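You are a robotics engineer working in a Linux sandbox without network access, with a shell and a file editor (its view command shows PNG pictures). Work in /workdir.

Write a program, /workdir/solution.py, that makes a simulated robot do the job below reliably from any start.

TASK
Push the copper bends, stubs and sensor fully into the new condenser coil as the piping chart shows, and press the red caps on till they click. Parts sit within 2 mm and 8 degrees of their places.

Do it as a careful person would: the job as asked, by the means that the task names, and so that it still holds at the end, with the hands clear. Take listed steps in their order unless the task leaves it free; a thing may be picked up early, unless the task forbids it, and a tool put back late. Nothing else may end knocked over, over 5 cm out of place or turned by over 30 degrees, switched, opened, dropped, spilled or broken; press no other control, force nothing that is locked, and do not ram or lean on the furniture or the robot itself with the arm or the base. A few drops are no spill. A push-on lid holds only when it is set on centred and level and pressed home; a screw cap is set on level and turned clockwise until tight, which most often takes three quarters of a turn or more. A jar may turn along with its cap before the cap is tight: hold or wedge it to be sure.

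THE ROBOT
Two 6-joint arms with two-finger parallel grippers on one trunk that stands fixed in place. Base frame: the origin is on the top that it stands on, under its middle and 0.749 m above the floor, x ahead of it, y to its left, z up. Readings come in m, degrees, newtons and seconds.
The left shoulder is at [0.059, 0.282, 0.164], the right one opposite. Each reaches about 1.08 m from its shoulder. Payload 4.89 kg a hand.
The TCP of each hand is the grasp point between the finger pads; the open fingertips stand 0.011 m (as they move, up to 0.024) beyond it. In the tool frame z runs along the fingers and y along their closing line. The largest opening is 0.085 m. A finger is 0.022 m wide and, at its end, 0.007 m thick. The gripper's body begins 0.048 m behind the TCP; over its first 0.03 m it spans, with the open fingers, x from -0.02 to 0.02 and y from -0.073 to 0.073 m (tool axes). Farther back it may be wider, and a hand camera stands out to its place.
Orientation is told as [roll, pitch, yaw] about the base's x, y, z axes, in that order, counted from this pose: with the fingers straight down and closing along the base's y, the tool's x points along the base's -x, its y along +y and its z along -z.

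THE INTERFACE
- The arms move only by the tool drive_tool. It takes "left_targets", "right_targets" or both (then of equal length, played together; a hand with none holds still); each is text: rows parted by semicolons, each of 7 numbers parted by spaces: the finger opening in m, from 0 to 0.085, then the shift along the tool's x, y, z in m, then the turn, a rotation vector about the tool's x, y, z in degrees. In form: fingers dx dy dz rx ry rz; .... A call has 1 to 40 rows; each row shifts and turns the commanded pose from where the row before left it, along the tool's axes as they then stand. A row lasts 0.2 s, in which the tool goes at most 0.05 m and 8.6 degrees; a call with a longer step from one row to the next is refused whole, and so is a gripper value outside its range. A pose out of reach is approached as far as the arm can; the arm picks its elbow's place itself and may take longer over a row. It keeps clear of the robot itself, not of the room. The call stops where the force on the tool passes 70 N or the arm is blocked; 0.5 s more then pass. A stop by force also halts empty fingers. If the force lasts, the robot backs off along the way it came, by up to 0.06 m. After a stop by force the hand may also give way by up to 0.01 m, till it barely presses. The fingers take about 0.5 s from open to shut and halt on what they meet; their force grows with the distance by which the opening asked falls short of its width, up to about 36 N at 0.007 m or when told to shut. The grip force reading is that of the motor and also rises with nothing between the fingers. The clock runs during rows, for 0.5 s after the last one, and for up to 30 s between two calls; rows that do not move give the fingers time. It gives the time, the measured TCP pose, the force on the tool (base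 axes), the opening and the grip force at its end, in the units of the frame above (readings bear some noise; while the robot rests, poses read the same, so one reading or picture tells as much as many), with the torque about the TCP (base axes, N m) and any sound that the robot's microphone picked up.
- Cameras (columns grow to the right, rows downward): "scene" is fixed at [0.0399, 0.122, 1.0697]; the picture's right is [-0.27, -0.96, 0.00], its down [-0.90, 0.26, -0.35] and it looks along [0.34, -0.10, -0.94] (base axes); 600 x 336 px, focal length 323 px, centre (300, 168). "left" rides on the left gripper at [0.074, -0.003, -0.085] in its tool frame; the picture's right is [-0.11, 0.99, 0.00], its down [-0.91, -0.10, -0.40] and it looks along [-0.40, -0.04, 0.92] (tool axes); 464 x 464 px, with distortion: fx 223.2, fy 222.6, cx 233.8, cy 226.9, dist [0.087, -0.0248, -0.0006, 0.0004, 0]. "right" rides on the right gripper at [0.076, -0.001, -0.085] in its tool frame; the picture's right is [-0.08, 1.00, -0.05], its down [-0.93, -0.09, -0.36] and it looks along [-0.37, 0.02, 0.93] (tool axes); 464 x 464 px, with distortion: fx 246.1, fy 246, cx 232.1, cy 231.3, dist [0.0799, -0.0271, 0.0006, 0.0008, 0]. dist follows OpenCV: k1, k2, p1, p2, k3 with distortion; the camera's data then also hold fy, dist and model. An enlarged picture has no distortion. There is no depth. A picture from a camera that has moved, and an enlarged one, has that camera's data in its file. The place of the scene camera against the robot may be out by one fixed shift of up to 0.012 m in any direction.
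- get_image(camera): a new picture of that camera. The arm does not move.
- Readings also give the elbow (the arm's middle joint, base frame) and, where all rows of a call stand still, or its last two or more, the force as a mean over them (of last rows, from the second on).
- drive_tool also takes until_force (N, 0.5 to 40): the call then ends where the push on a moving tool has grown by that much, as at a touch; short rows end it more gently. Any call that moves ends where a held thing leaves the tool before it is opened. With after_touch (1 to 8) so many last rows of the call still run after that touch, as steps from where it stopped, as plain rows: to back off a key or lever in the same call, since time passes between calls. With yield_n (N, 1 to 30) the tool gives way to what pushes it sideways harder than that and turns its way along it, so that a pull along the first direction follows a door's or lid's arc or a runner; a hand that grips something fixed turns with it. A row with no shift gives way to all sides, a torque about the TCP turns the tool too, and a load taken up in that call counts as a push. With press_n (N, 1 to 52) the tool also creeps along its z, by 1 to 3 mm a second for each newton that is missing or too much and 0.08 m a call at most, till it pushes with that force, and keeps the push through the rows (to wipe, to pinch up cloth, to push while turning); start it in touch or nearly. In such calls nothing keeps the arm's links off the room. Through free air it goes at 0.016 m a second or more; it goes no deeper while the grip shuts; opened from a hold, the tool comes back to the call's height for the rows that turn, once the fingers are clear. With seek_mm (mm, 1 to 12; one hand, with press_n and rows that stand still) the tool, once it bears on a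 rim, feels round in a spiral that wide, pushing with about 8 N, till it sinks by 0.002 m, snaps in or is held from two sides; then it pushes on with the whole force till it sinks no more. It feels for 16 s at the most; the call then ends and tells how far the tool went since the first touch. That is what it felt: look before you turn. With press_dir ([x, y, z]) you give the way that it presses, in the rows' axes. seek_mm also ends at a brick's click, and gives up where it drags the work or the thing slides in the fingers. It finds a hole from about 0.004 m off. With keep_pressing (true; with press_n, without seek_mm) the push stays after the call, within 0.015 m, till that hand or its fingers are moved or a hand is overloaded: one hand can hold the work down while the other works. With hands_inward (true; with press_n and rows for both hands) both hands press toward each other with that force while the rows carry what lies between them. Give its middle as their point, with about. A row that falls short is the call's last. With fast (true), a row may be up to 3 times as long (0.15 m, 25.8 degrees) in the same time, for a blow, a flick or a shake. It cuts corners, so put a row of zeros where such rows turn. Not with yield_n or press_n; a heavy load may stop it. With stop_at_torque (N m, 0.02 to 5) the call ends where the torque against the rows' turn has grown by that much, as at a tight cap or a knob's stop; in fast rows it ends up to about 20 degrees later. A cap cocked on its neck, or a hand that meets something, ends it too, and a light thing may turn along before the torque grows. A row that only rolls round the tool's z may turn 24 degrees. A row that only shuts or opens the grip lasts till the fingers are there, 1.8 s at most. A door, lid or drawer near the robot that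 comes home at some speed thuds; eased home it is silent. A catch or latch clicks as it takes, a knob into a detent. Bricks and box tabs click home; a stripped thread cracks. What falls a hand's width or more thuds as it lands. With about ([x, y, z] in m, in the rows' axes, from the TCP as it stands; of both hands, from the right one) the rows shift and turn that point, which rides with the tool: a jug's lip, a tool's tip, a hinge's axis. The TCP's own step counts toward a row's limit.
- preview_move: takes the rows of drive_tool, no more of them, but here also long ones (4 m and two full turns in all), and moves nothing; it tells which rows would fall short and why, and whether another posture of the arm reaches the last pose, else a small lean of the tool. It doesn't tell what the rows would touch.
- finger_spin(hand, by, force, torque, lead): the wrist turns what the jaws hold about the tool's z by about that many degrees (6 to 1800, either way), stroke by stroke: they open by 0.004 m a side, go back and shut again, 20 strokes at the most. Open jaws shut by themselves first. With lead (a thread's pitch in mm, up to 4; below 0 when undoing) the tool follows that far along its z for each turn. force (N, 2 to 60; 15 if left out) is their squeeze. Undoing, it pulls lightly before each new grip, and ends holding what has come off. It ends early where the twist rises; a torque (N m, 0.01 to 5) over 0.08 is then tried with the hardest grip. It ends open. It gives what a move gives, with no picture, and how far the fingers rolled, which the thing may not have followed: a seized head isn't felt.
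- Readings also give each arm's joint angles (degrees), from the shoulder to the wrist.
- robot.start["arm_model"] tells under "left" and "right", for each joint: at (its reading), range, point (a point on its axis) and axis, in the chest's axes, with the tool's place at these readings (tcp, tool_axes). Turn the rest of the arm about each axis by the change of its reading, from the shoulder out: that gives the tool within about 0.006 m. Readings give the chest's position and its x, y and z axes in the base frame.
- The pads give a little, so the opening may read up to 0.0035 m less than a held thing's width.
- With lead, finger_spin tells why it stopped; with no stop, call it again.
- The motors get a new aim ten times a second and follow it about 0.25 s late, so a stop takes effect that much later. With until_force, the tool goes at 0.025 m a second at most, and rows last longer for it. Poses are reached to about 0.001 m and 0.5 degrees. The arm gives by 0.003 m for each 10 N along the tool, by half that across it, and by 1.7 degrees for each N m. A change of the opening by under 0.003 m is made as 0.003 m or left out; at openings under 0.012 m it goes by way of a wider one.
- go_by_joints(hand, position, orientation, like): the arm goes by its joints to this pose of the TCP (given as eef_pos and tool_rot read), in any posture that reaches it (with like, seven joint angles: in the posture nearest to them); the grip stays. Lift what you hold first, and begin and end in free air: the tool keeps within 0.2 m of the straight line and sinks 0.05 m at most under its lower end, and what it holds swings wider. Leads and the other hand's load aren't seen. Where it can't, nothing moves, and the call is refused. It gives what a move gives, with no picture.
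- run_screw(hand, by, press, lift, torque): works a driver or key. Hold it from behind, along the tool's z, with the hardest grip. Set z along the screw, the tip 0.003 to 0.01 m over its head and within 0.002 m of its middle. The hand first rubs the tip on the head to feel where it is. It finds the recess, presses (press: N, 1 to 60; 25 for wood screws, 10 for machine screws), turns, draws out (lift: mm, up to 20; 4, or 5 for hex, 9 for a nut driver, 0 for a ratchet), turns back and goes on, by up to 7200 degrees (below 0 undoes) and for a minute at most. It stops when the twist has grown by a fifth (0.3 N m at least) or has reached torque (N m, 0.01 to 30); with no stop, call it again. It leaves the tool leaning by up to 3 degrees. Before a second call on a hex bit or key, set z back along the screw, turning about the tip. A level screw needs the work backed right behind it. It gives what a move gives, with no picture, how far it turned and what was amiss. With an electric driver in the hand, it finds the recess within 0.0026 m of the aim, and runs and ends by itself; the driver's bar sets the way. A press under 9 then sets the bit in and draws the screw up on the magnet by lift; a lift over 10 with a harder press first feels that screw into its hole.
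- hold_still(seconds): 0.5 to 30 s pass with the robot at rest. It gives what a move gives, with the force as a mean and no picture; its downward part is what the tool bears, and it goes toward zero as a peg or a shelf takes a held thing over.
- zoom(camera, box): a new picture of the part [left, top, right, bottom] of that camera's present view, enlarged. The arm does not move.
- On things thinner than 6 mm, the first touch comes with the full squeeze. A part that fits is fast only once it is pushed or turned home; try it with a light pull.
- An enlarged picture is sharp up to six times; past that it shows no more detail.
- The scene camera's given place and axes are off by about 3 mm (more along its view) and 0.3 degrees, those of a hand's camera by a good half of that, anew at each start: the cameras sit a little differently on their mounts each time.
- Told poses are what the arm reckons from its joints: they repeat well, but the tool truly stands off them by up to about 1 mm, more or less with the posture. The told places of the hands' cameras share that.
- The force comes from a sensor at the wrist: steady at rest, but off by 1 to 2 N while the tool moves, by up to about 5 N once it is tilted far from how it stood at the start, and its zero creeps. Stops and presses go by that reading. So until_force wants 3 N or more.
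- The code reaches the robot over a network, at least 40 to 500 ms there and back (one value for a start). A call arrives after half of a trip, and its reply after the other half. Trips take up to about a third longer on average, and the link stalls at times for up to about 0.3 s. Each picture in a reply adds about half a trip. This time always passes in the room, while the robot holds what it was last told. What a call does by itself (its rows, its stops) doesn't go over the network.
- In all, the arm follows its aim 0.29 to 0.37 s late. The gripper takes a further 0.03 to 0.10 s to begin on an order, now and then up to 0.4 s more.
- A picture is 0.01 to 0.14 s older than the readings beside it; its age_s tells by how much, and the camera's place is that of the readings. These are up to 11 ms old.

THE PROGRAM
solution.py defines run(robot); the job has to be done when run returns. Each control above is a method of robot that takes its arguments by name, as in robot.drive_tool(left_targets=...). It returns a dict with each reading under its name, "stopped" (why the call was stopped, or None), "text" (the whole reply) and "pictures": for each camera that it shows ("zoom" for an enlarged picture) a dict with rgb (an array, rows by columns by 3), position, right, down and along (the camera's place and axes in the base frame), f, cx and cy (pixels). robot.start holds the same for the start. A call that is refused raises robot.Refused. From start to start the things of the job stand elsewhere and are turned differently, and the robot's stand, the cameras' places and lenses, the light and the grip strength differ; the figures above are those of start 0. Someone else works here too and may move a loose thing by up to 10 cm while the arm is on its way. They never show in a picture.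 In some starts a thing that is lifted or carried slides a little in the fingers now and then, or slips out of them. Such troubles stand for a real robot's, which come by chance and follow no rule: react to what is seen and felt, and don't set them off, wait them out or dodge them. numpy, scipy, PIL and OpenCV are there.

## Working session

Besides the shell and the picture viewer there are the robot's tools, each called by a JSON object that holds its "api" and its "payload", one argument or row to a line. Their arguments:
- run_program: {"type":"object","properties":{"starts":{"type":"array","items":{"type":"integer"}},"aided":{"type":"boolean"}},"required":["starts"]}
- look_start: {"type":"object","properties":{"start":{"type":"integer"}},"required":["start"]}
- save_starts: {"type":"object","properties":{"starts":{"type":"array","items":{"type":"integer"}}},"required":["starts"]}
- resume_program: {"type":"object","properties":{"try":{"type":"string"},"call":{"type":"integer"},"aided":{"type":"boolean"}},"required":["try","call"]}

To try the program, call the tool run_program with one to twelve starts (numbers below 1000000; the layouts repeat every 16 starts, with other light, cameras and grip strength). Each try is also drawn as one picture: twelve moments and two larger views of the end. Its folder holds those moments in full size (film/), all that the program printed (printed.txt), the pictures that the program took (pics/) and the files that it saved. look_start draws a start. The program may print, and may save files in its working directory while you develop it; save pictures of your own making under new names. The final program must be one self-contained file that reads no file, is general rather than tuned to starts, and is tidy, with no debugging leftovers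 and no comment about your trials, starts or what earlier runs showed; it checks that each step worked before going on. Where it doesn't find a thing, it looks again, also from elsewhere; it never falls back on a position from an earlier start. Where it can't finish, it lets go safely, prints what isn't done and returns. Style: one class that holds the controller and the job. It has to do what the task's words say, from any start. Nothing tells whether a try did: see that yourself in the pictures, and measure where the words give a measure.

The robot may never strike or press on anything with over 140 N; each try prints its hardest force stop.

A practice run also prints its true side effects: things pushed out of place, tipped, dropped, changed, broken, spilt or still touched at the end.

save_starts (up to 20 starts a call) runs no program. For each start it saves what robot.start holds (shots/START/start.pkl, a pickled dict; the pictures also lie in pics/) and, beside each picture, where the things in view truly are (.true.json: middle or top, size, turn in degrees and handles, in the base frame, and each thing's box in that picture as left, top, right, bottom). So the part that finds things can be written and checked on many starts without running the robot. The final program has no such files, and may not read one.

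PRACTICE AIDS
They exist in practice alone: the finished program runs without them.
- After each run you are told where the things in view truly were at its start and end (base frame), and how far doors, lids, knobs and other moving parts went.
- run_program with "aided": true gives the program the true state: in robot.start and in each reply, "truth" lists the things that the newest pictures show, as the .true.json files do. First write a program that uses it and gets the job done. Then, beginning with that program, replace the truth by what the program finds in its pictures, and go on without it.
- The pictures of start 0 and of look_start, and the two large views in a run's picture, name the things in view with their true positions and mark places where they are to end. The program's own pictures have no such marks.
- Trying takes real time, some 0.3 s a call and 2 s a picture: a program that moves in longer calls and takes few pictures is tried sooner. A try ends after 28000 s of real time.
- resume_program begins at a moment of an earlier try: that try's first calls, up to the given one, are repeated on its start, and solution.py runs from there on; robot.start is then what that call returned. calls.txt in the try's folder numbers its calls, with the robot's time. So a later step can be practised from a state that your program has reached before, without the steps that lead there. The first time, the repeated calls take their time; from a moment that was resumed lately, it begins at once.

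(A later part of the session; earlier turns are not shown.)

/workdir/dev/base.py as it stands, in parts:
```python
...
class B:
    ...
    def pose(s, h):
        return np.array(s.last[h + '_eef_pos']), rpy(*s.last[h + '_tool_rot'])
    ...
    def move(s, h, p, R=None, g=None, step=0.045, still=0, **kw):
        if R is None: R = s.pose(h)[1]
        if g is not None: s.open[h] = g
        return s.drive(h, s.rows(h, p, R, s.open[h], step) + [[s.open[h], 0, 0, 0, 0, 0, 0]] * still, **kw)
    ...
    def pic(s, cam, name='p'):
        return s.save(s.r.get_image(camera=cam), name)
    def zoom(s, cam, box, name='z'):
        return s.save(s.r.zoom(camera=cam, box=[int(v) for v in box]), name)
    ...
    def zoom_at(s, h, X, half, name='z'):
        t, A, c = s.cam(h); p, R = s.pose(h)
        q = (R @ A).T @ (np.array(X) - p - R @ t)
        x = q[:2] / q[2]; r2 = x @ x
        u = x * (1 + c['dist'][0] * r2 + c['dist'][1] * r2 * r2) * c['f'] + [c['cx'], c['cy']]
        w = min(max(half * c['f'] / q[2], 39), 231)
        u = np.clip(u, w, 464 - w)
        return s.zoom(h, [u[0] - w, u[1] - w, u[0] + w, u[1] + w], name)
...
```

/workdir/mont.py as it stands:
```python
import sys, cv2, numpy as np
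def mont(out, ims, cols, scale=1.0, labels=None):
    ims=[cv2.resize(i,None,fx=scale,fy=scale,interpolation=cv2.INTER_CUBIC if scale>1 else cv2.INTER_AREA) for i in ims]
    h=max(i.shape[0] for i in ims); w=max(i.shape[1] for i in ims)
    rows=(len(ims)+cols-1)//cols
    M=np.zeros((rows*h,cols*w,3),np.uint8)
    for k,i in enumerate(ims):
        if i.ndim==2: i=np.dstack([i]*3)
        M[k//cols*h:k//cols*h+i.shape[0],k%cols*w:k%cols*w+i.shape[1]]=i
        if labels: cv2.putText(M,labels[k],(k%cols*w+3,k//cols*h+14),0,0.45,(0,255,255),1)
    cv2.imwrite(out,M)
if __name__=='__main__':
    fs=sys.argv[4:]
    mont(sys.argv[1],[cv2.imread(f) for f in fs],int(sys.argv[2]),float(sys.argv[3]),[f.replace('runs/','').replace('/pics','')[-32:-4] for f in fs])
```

{"api": "run_program", "payload": {
  "starts": [0],
  "aided": true
}}

```text
start 0: the program ran to its end; ended at 188 s after 129 calls; force stops 0; side effects: none; picture: runs/006_start0/film.png
truly, at the start (base frame, m): short return bend middle [0.48, 0.374, 0.01], turned -121.0 degrees; short return bend middle [0.541, 0.283, 0.01], turned 82.0 degrees; short return bend middle [0.413, 0.41, 0.01], turned 75.0 degrees; short return bend middle [0.439, -0.16, 0.01], turned -117.0 degrees; short return bend middle [0.436, -0.428, 0.01], turned -75.0 degrees; short return bend middle [0.197, -0.427, 0.01], turned 73.0 degrees; short return bend middle [0.482, -0.335, 0.01], turned 116.0 degrees; tall crossover bend middle [0.374, 0.302, 0.026], turned -93.0 degrees; collared gas stub middle [0.444, 0.158, 0.017], turned -113.0 degrees; tall crossover bend middle [0.353, -0.319, 0.026], turned -92.0 degrees; collared gas stub middle [0.343, -0.43, 0.017], turned -91.0 degrees; blue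 coil sensor middle [0.379, 0.061, 0.012], turned 63.0 degrees; red dust cap middle [0.239, -0.09, 0.0], turned -61.0 degrees; red dust cap middle [0.446, -0.279, 0.0], turned 8.0 degrees; piping chart middle [0.584, -0.048, 0.122], turned -93.0 degrees; black test plug middle [0.39, 0.512, -0.002], turned 100.0 degrees
truly, at the end (base frame, m): short return bend middle [0.48, 0.374, 0.01], turned -121.0 degrees; short return bend middle [0.208, 0.332, 0.01], turned 121.0 degrees; short return bend middle [0.438, -0.16, 0.01], turned -117.0 degrees; short return bend middle [0.436, -0.428, 0.01], turned -75.0 degrees; short return bend middle [0.197, -0.427, 0.01], turned 73.0 degrees; short return bend middle [0.482, -0.335, 0.01], turned 116.0 degrees; necked liquid stub middle [0.24, 0.064, 0.014], turned -97.0 degrees; collared gas stub middle [0.444, 0.158, 0.017], turned -113.0 degrees; tall crossover bend middle [0.353, -0.319, 0.026], turned -92.0 degrees; necked liquid stub middle [0.365, -0.396, 0.014], turned -8.0 degrees; collared gas stub middle [0.343, -0.429, 0.017], turned -90.0 degrees; red dust cap middle [0.239, -0.09, 0.0], turned -61.0 degrees; red dust cap middle [0.446, -0.279, 0.0], turned 8.0 degrees; piping chart middle [0.584, -0.048, 0.122], turned -93.0 degrees
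t: 9.3
left_eef_pos: [0.3775, 0.0933, 0.3738]
left_tool_rot: [-0.4, -66.3, -89.6]
left_wrist_force: [-1.8, 0.4, -1.5]
left_torque: [-0.22, -0.08, 0.21]
left_opening: 0.0853
left_grip_force: 0.1
left_joint angles: [-5.3, -24.9, 0.0, 123.4, 86.6, 24.3, -102.8]
left_elbow: [-0.118, 0.397, 0.5488]
right_eef_pos: [0.3594, -0.1508, 0.2805]
right_tool_rot: [0.0, 0.0, 0.0]
right_wrist_force: [-0.2, -0.3, 0.0]
right_torque: [0.05, -0.04, 0.0]
right_opening: 0.0853
right_grip_force: 0.1
right_joint angles: [22.5, -14.8, 0.0, 112.5, 97.7, 90.0, 22.5]
right_elbow: [-0.0429, -0.455, 0.575]
left joints allow a turn about the tool's z of: [70.0, -270.0]
chest position: [0.0001, 0.0001, 0.1639]
chest axes: [[1.0, 0.0, 0.0], [0.0, 1.0, 0.0], [0.0, 0.0, 1.0]]
[0.4394, -0.1597, 0.0393] 0.0124 35.9 [-0.1, -0.4, 0.2]
[0.3534, -0.3188, 0.0636] 0.012 35.6 [-0.3, 0.6, 0.1]
[0.3434, -0.4301, 0.053] 0.0124 35.9 [-0.3, 0.3, 5.0]
STOP stopped in row 1 (right hand): the force on the tool changed by as much as was asked; the commanded pose now lies on the row's line, as far along as the tool got
[0.2399, 0.0639, 0.0464] 0.0063 34.0 [-0.9, 0.1, 1.5]
[0.3789, 0.061, 0.0424] 0.0115 36.0 [-0.6, -0.2, -0.3]
[0.239, -0.09, 0.0193] 0.0181 35.6 [-0.3, -0.2, 0.2]
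```

```bash
cd /workdir; P=runs/006_start0/pics; L=($(ls $P/*.png | tail -n +4)); echo ${#L[@]}; python3 mont.py pics/m.png 4 1 ${L[@]:0:7};  python3 mont.py pics/m2.png 8 0.55 ${L[@]:7:24}
```

```text
31
```

View /workdir/pics/m.png

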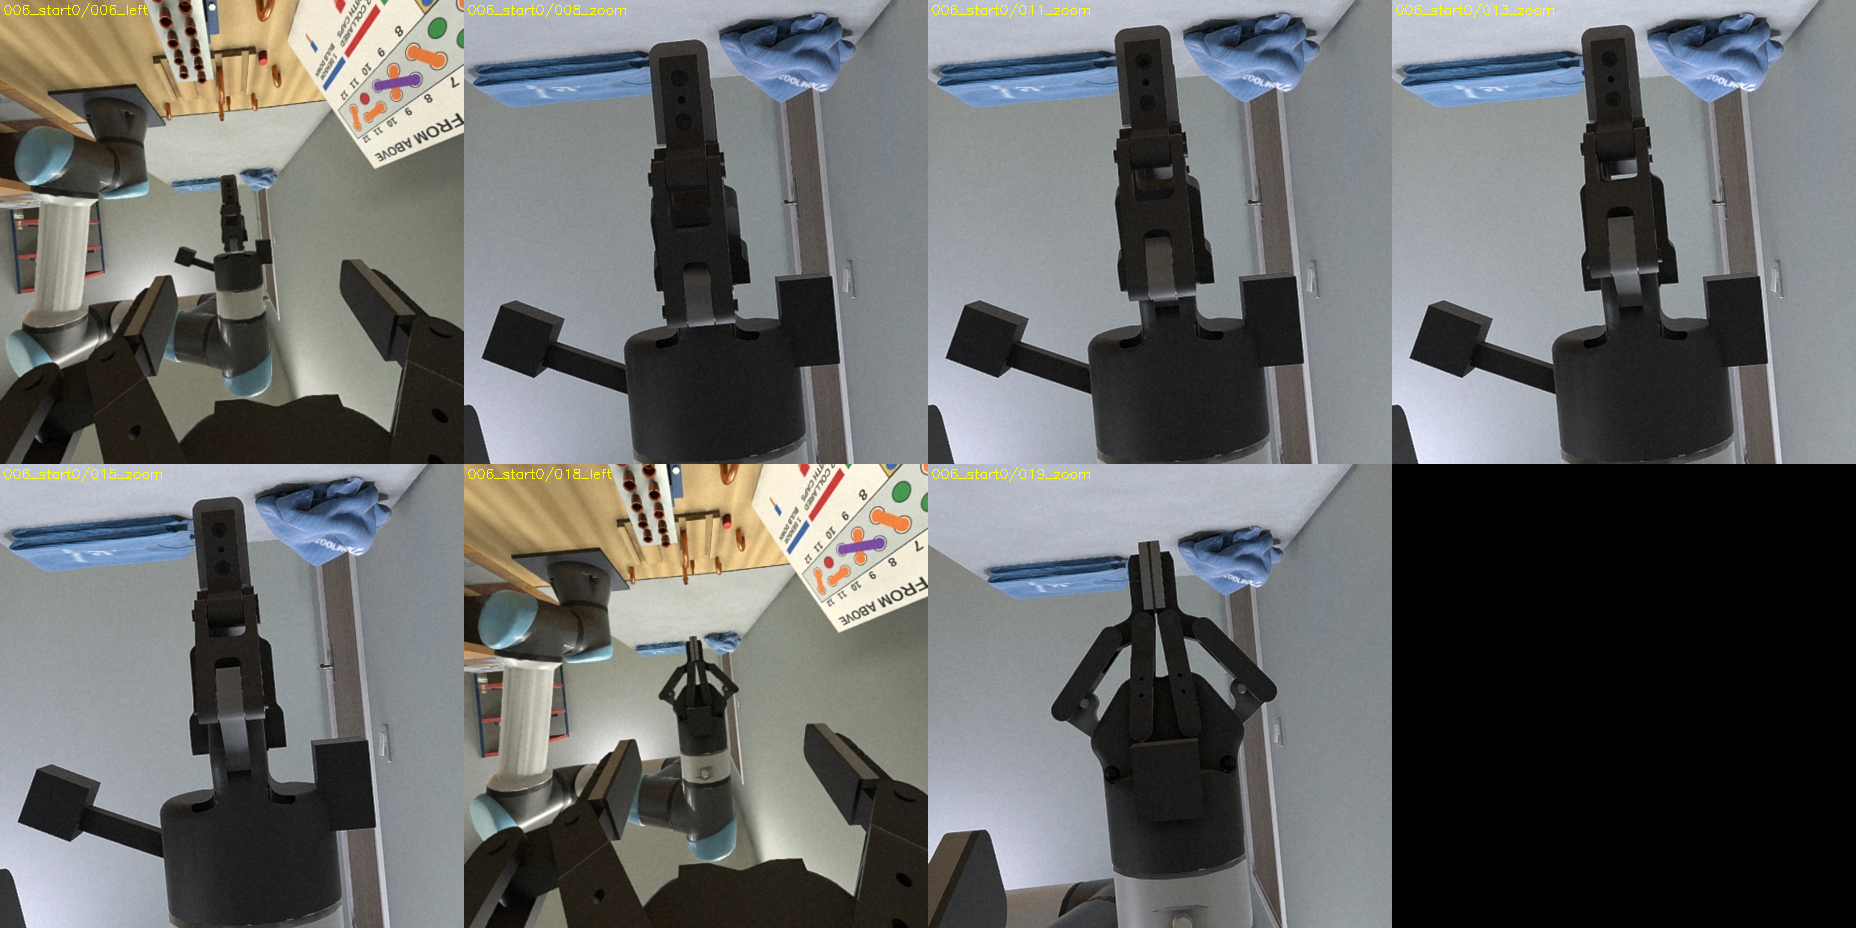

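View /workdir/pics/m2.png

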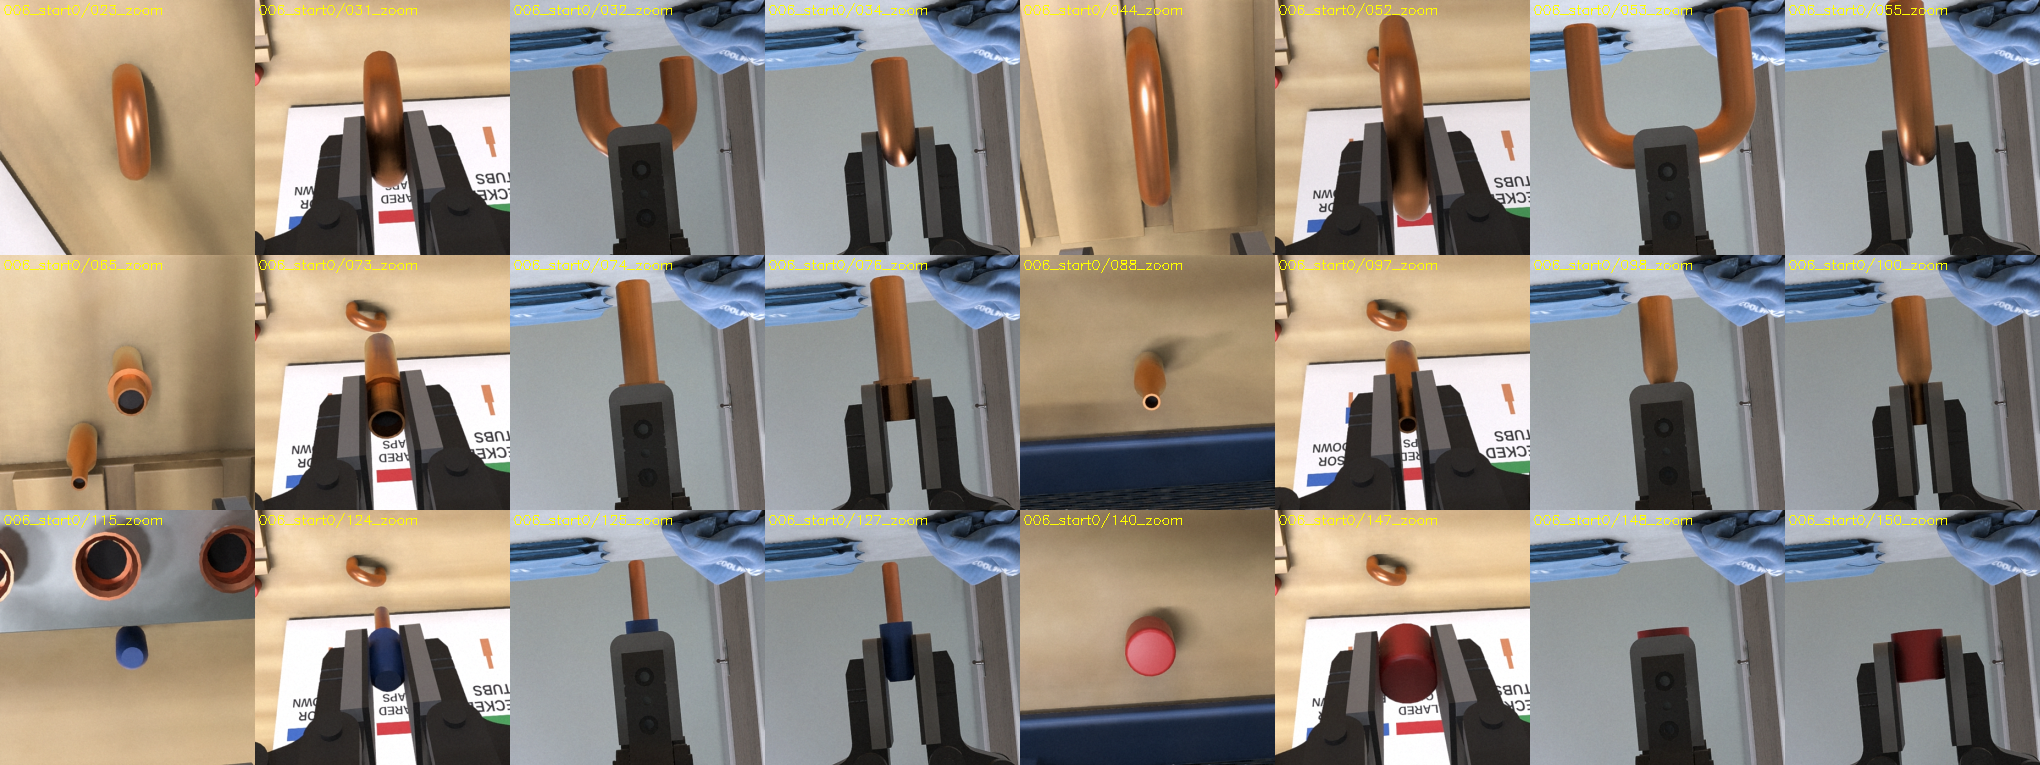

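```bash
cd /workdir; cat > dev/u.py <<'E'
import pickle, glob, json, sys, numpy as np, cv2
sys.path.insert(0,'/workdir')
from mont import mont
from scipy.spatial.transform import Rotation as Rot
DOWN = np.diag([-1.0, 1.0, -1.0])
def rpy(r, p, y): return Rot.from_euler('xyz', [r, p, y], degrees=True).as_matrix() @ DOWN
def load(f):
    d=pickle.load(open(f,'rb')); c=list(d['pictures'].values())[0]; return c,d['state']
def proj(c,X):
    q=(X-c['position'])@np.array([c['right'],c['down'],c['along']]).T
    x=q[...,0]/q[...,2]; y=q[...,1]/q[...,2]
    if 'dist' in c:
        k1,k2,p1,p2,k3=c['dist']; r=x*x+y*y; s=1+k1*r+k2*r*r
        x,y=x*s+2*p1*x*y+p2*(r+2*x*x),y*s+p1*(r+2*y*y)+2*p2*x*y
    return np.stack([x*c['f']+c['cx']-.5,y*c.get('fy',c['f'])+c['cy']-.5],-1)
def rect(c,O,a,b,ar,br,ppm=8,grid=5,gamma=1):
    A,Bv=np.meshgrid(np.arange(ar[0],ar[1],1/ppm),np.arange(br[0],br[1],1/ppm))
    uv=proj(c,np.array(O)+A[...,None]*np.array(a)/1000+Bv[...,None]*np.array(b)/1000).astype(np.float32)
    im=cv2.remap((255*(c['rgb'][...,::-1]/255)**gamma).astype(np.uint8),uv[...,0],uv[...,1],cv2.INTER_LINEAR)
    if not grid: return im
    o=im.copy()
    for v in range(int(np.ceil(ar[0]/grid))*grid,ar[1],grid):
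        x=int((v-ar[0])*ppm); cv2.line(o,(x,0),(x,9999),(0,255,0))
    for v in range(int(np.ceil(br[0]/grid))*grid,br[1],grid):
        y=int((v-br[0])*ppm); cv2.line(o,(0,y),(9999,y),(0,255,0))
    im=cv2.addWeighted(im,.8,o,.2,0)
    for v in range(int(np.ceil(ar[0]/grid))*grid,ar[1],grid):
        if v%(2*grid)==0: cv2.putText(im,str(v),(int((v-ar[0])*ppm),10),0,.4,(0,255,255))
    for v in range(int(np.ceil(br[0]/grid))*grid,br[1],grid):
        if v%(2*grid)==0: cv2.putText(im,str(v),(0,int((v-br[0])*ppm)),0,.4,(0,255,255))
    return im
E
python3 - <<'E'
import sys; sys.path.insert(0,'dev')
from u import *
fs=sorted(glob.glob('runs/006_start0/*.pkl'))
ims=[]
for k in (9,13,18,22,26,30):
    c,s=load(fs[k]); ims.append(rect(c,s['right_eef_pos'],[1,0,0],[0,0,-1],(-40,40),(-10,70)))
mont('pics/m.png',ims,3)
ims=[]
for k in (1,4,6):
    c,s=load(fs[k]); ims.append(rect(c,s['right_eef_pos'],[1,0,0],[0,0,-1],(-110,80),(-180,40),3.4,10,.6))
mont('pics/m2.png',ims,3)
E
```

```text
(no output)
```

View /workdir/pics/m.png

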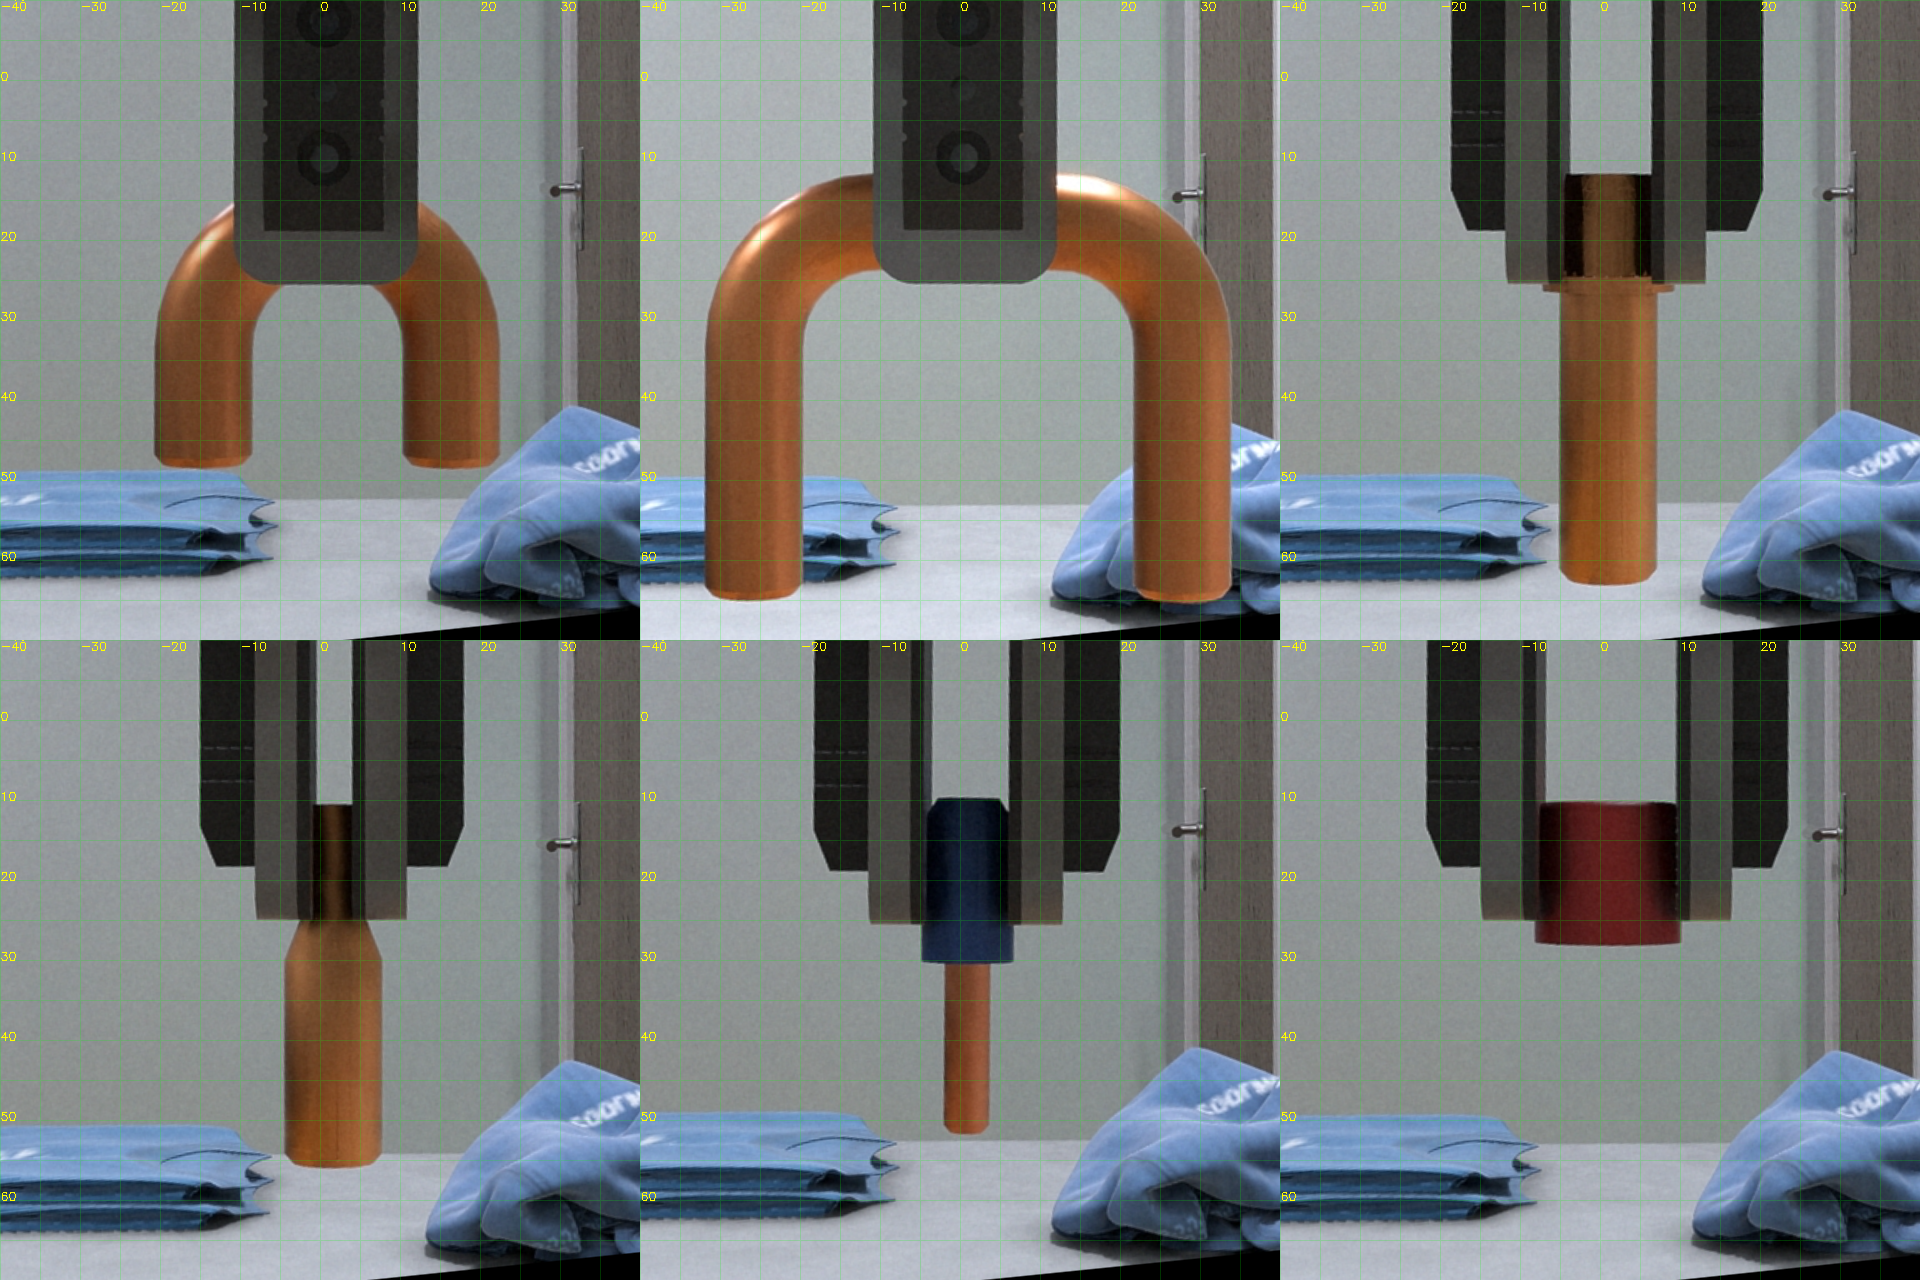

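View /workdir/pics/m2.png

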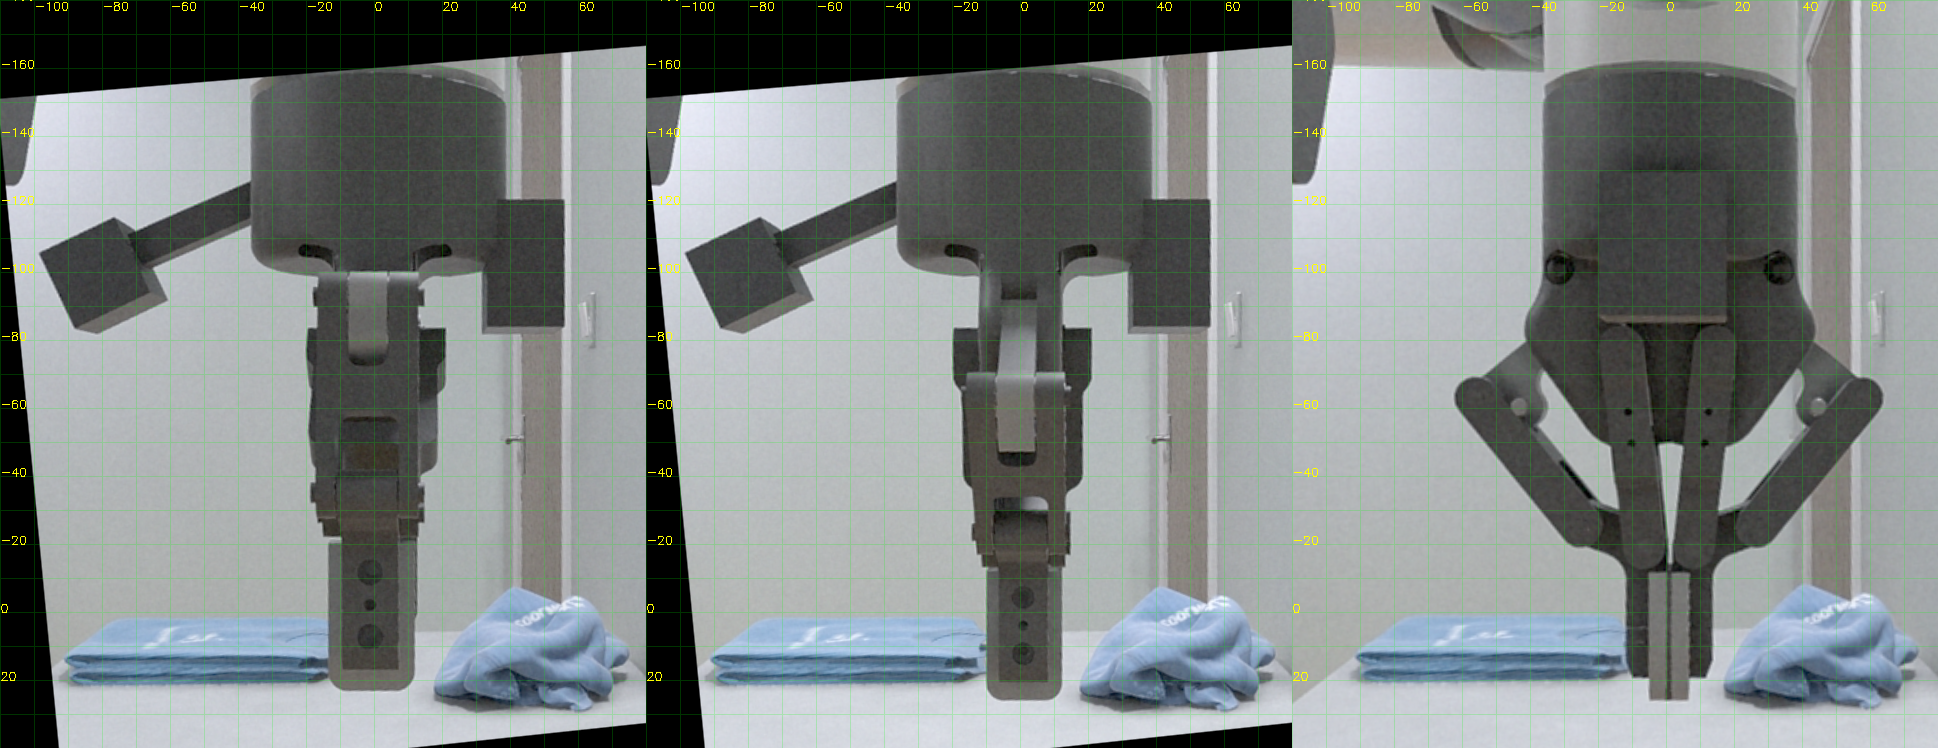

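```bash
cd /workdir; cat > dev/e3.py <<'E'
def run(robot):
    b = B(robot)
    t0 = time.time()
    for h, sg in (('right', -1), ('left', 1)):
        p, R = b.pose(h)
        b.move(h, [0.55, p[1], 0.34], rpy(0, 0, 0))
    b.move('left', [0.45, 0.42, 0.34])
    for h, pts in (('right', [(0.55, -0.32), (0.55, -0.12), (0.32, -0.12), (0.34, -0.32), (0.34, -0.54), (0.55, -0.54)]),
                   ('left', [(0.55, 0.28), (0.55, 0.08), (0.32, 0.08), (0.34, 0.28), (0.34, 0.46), (0.55, 0.46)])):
        for x, y in pts:
            r = b.move(h, [x, y, 0.34], rpy(0, 0, 0), still=1)
            print(r[h + '_eef_pos'], r[h + '_tool_rot'], r[h + '_joint angles'])
            b.pic(h, 'survey_' + h)
    for h, y in (('right', -0.12), ('left', -0.02)):
        p, R = b.pose(h)
        b.move(h, [0.34, y, 0.34], rpy(0, 0, 0))
        for yaw in (-110, 0, 110):
            r = b.move(h, [0.33, y, 0.22], rpy(0, 0, yaw), still=1)
            print(r[h + '_eef_pos'], r[h + '_tool_rot'], r[h + '_joint angles'])
            b.pic(h, 'coil_' + h)
            if yaw == 0:
                b.zoom_at(h, [0.33, y, 0.07], 0.12, 'coilz_' + h)
        for k in range(3):
            r = b.move(h, [0.33, y, 0.22], rpy(0, 0, yaw))
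            print('  again', r[h + '_eef_pos'], r[h + '_tool_rot'])
        b.move(h, [0.34, y, 0.34], rpy(0, 0, 0))
        if h == 'right':
            b.move(h, [0.36, -0.10, 0.32], rpy(0, -42, 0), still=1)
            b.pic(h, 'chart_' + h)
            b.zoom(h, [70, 20, 394, 344], 'chartz_' + h)
        b.move(h, p, R)
    print('real', time.time() - t0)
E
cat dev/base.py dev/e3.py > solution.py
```

```text
(no output)
```

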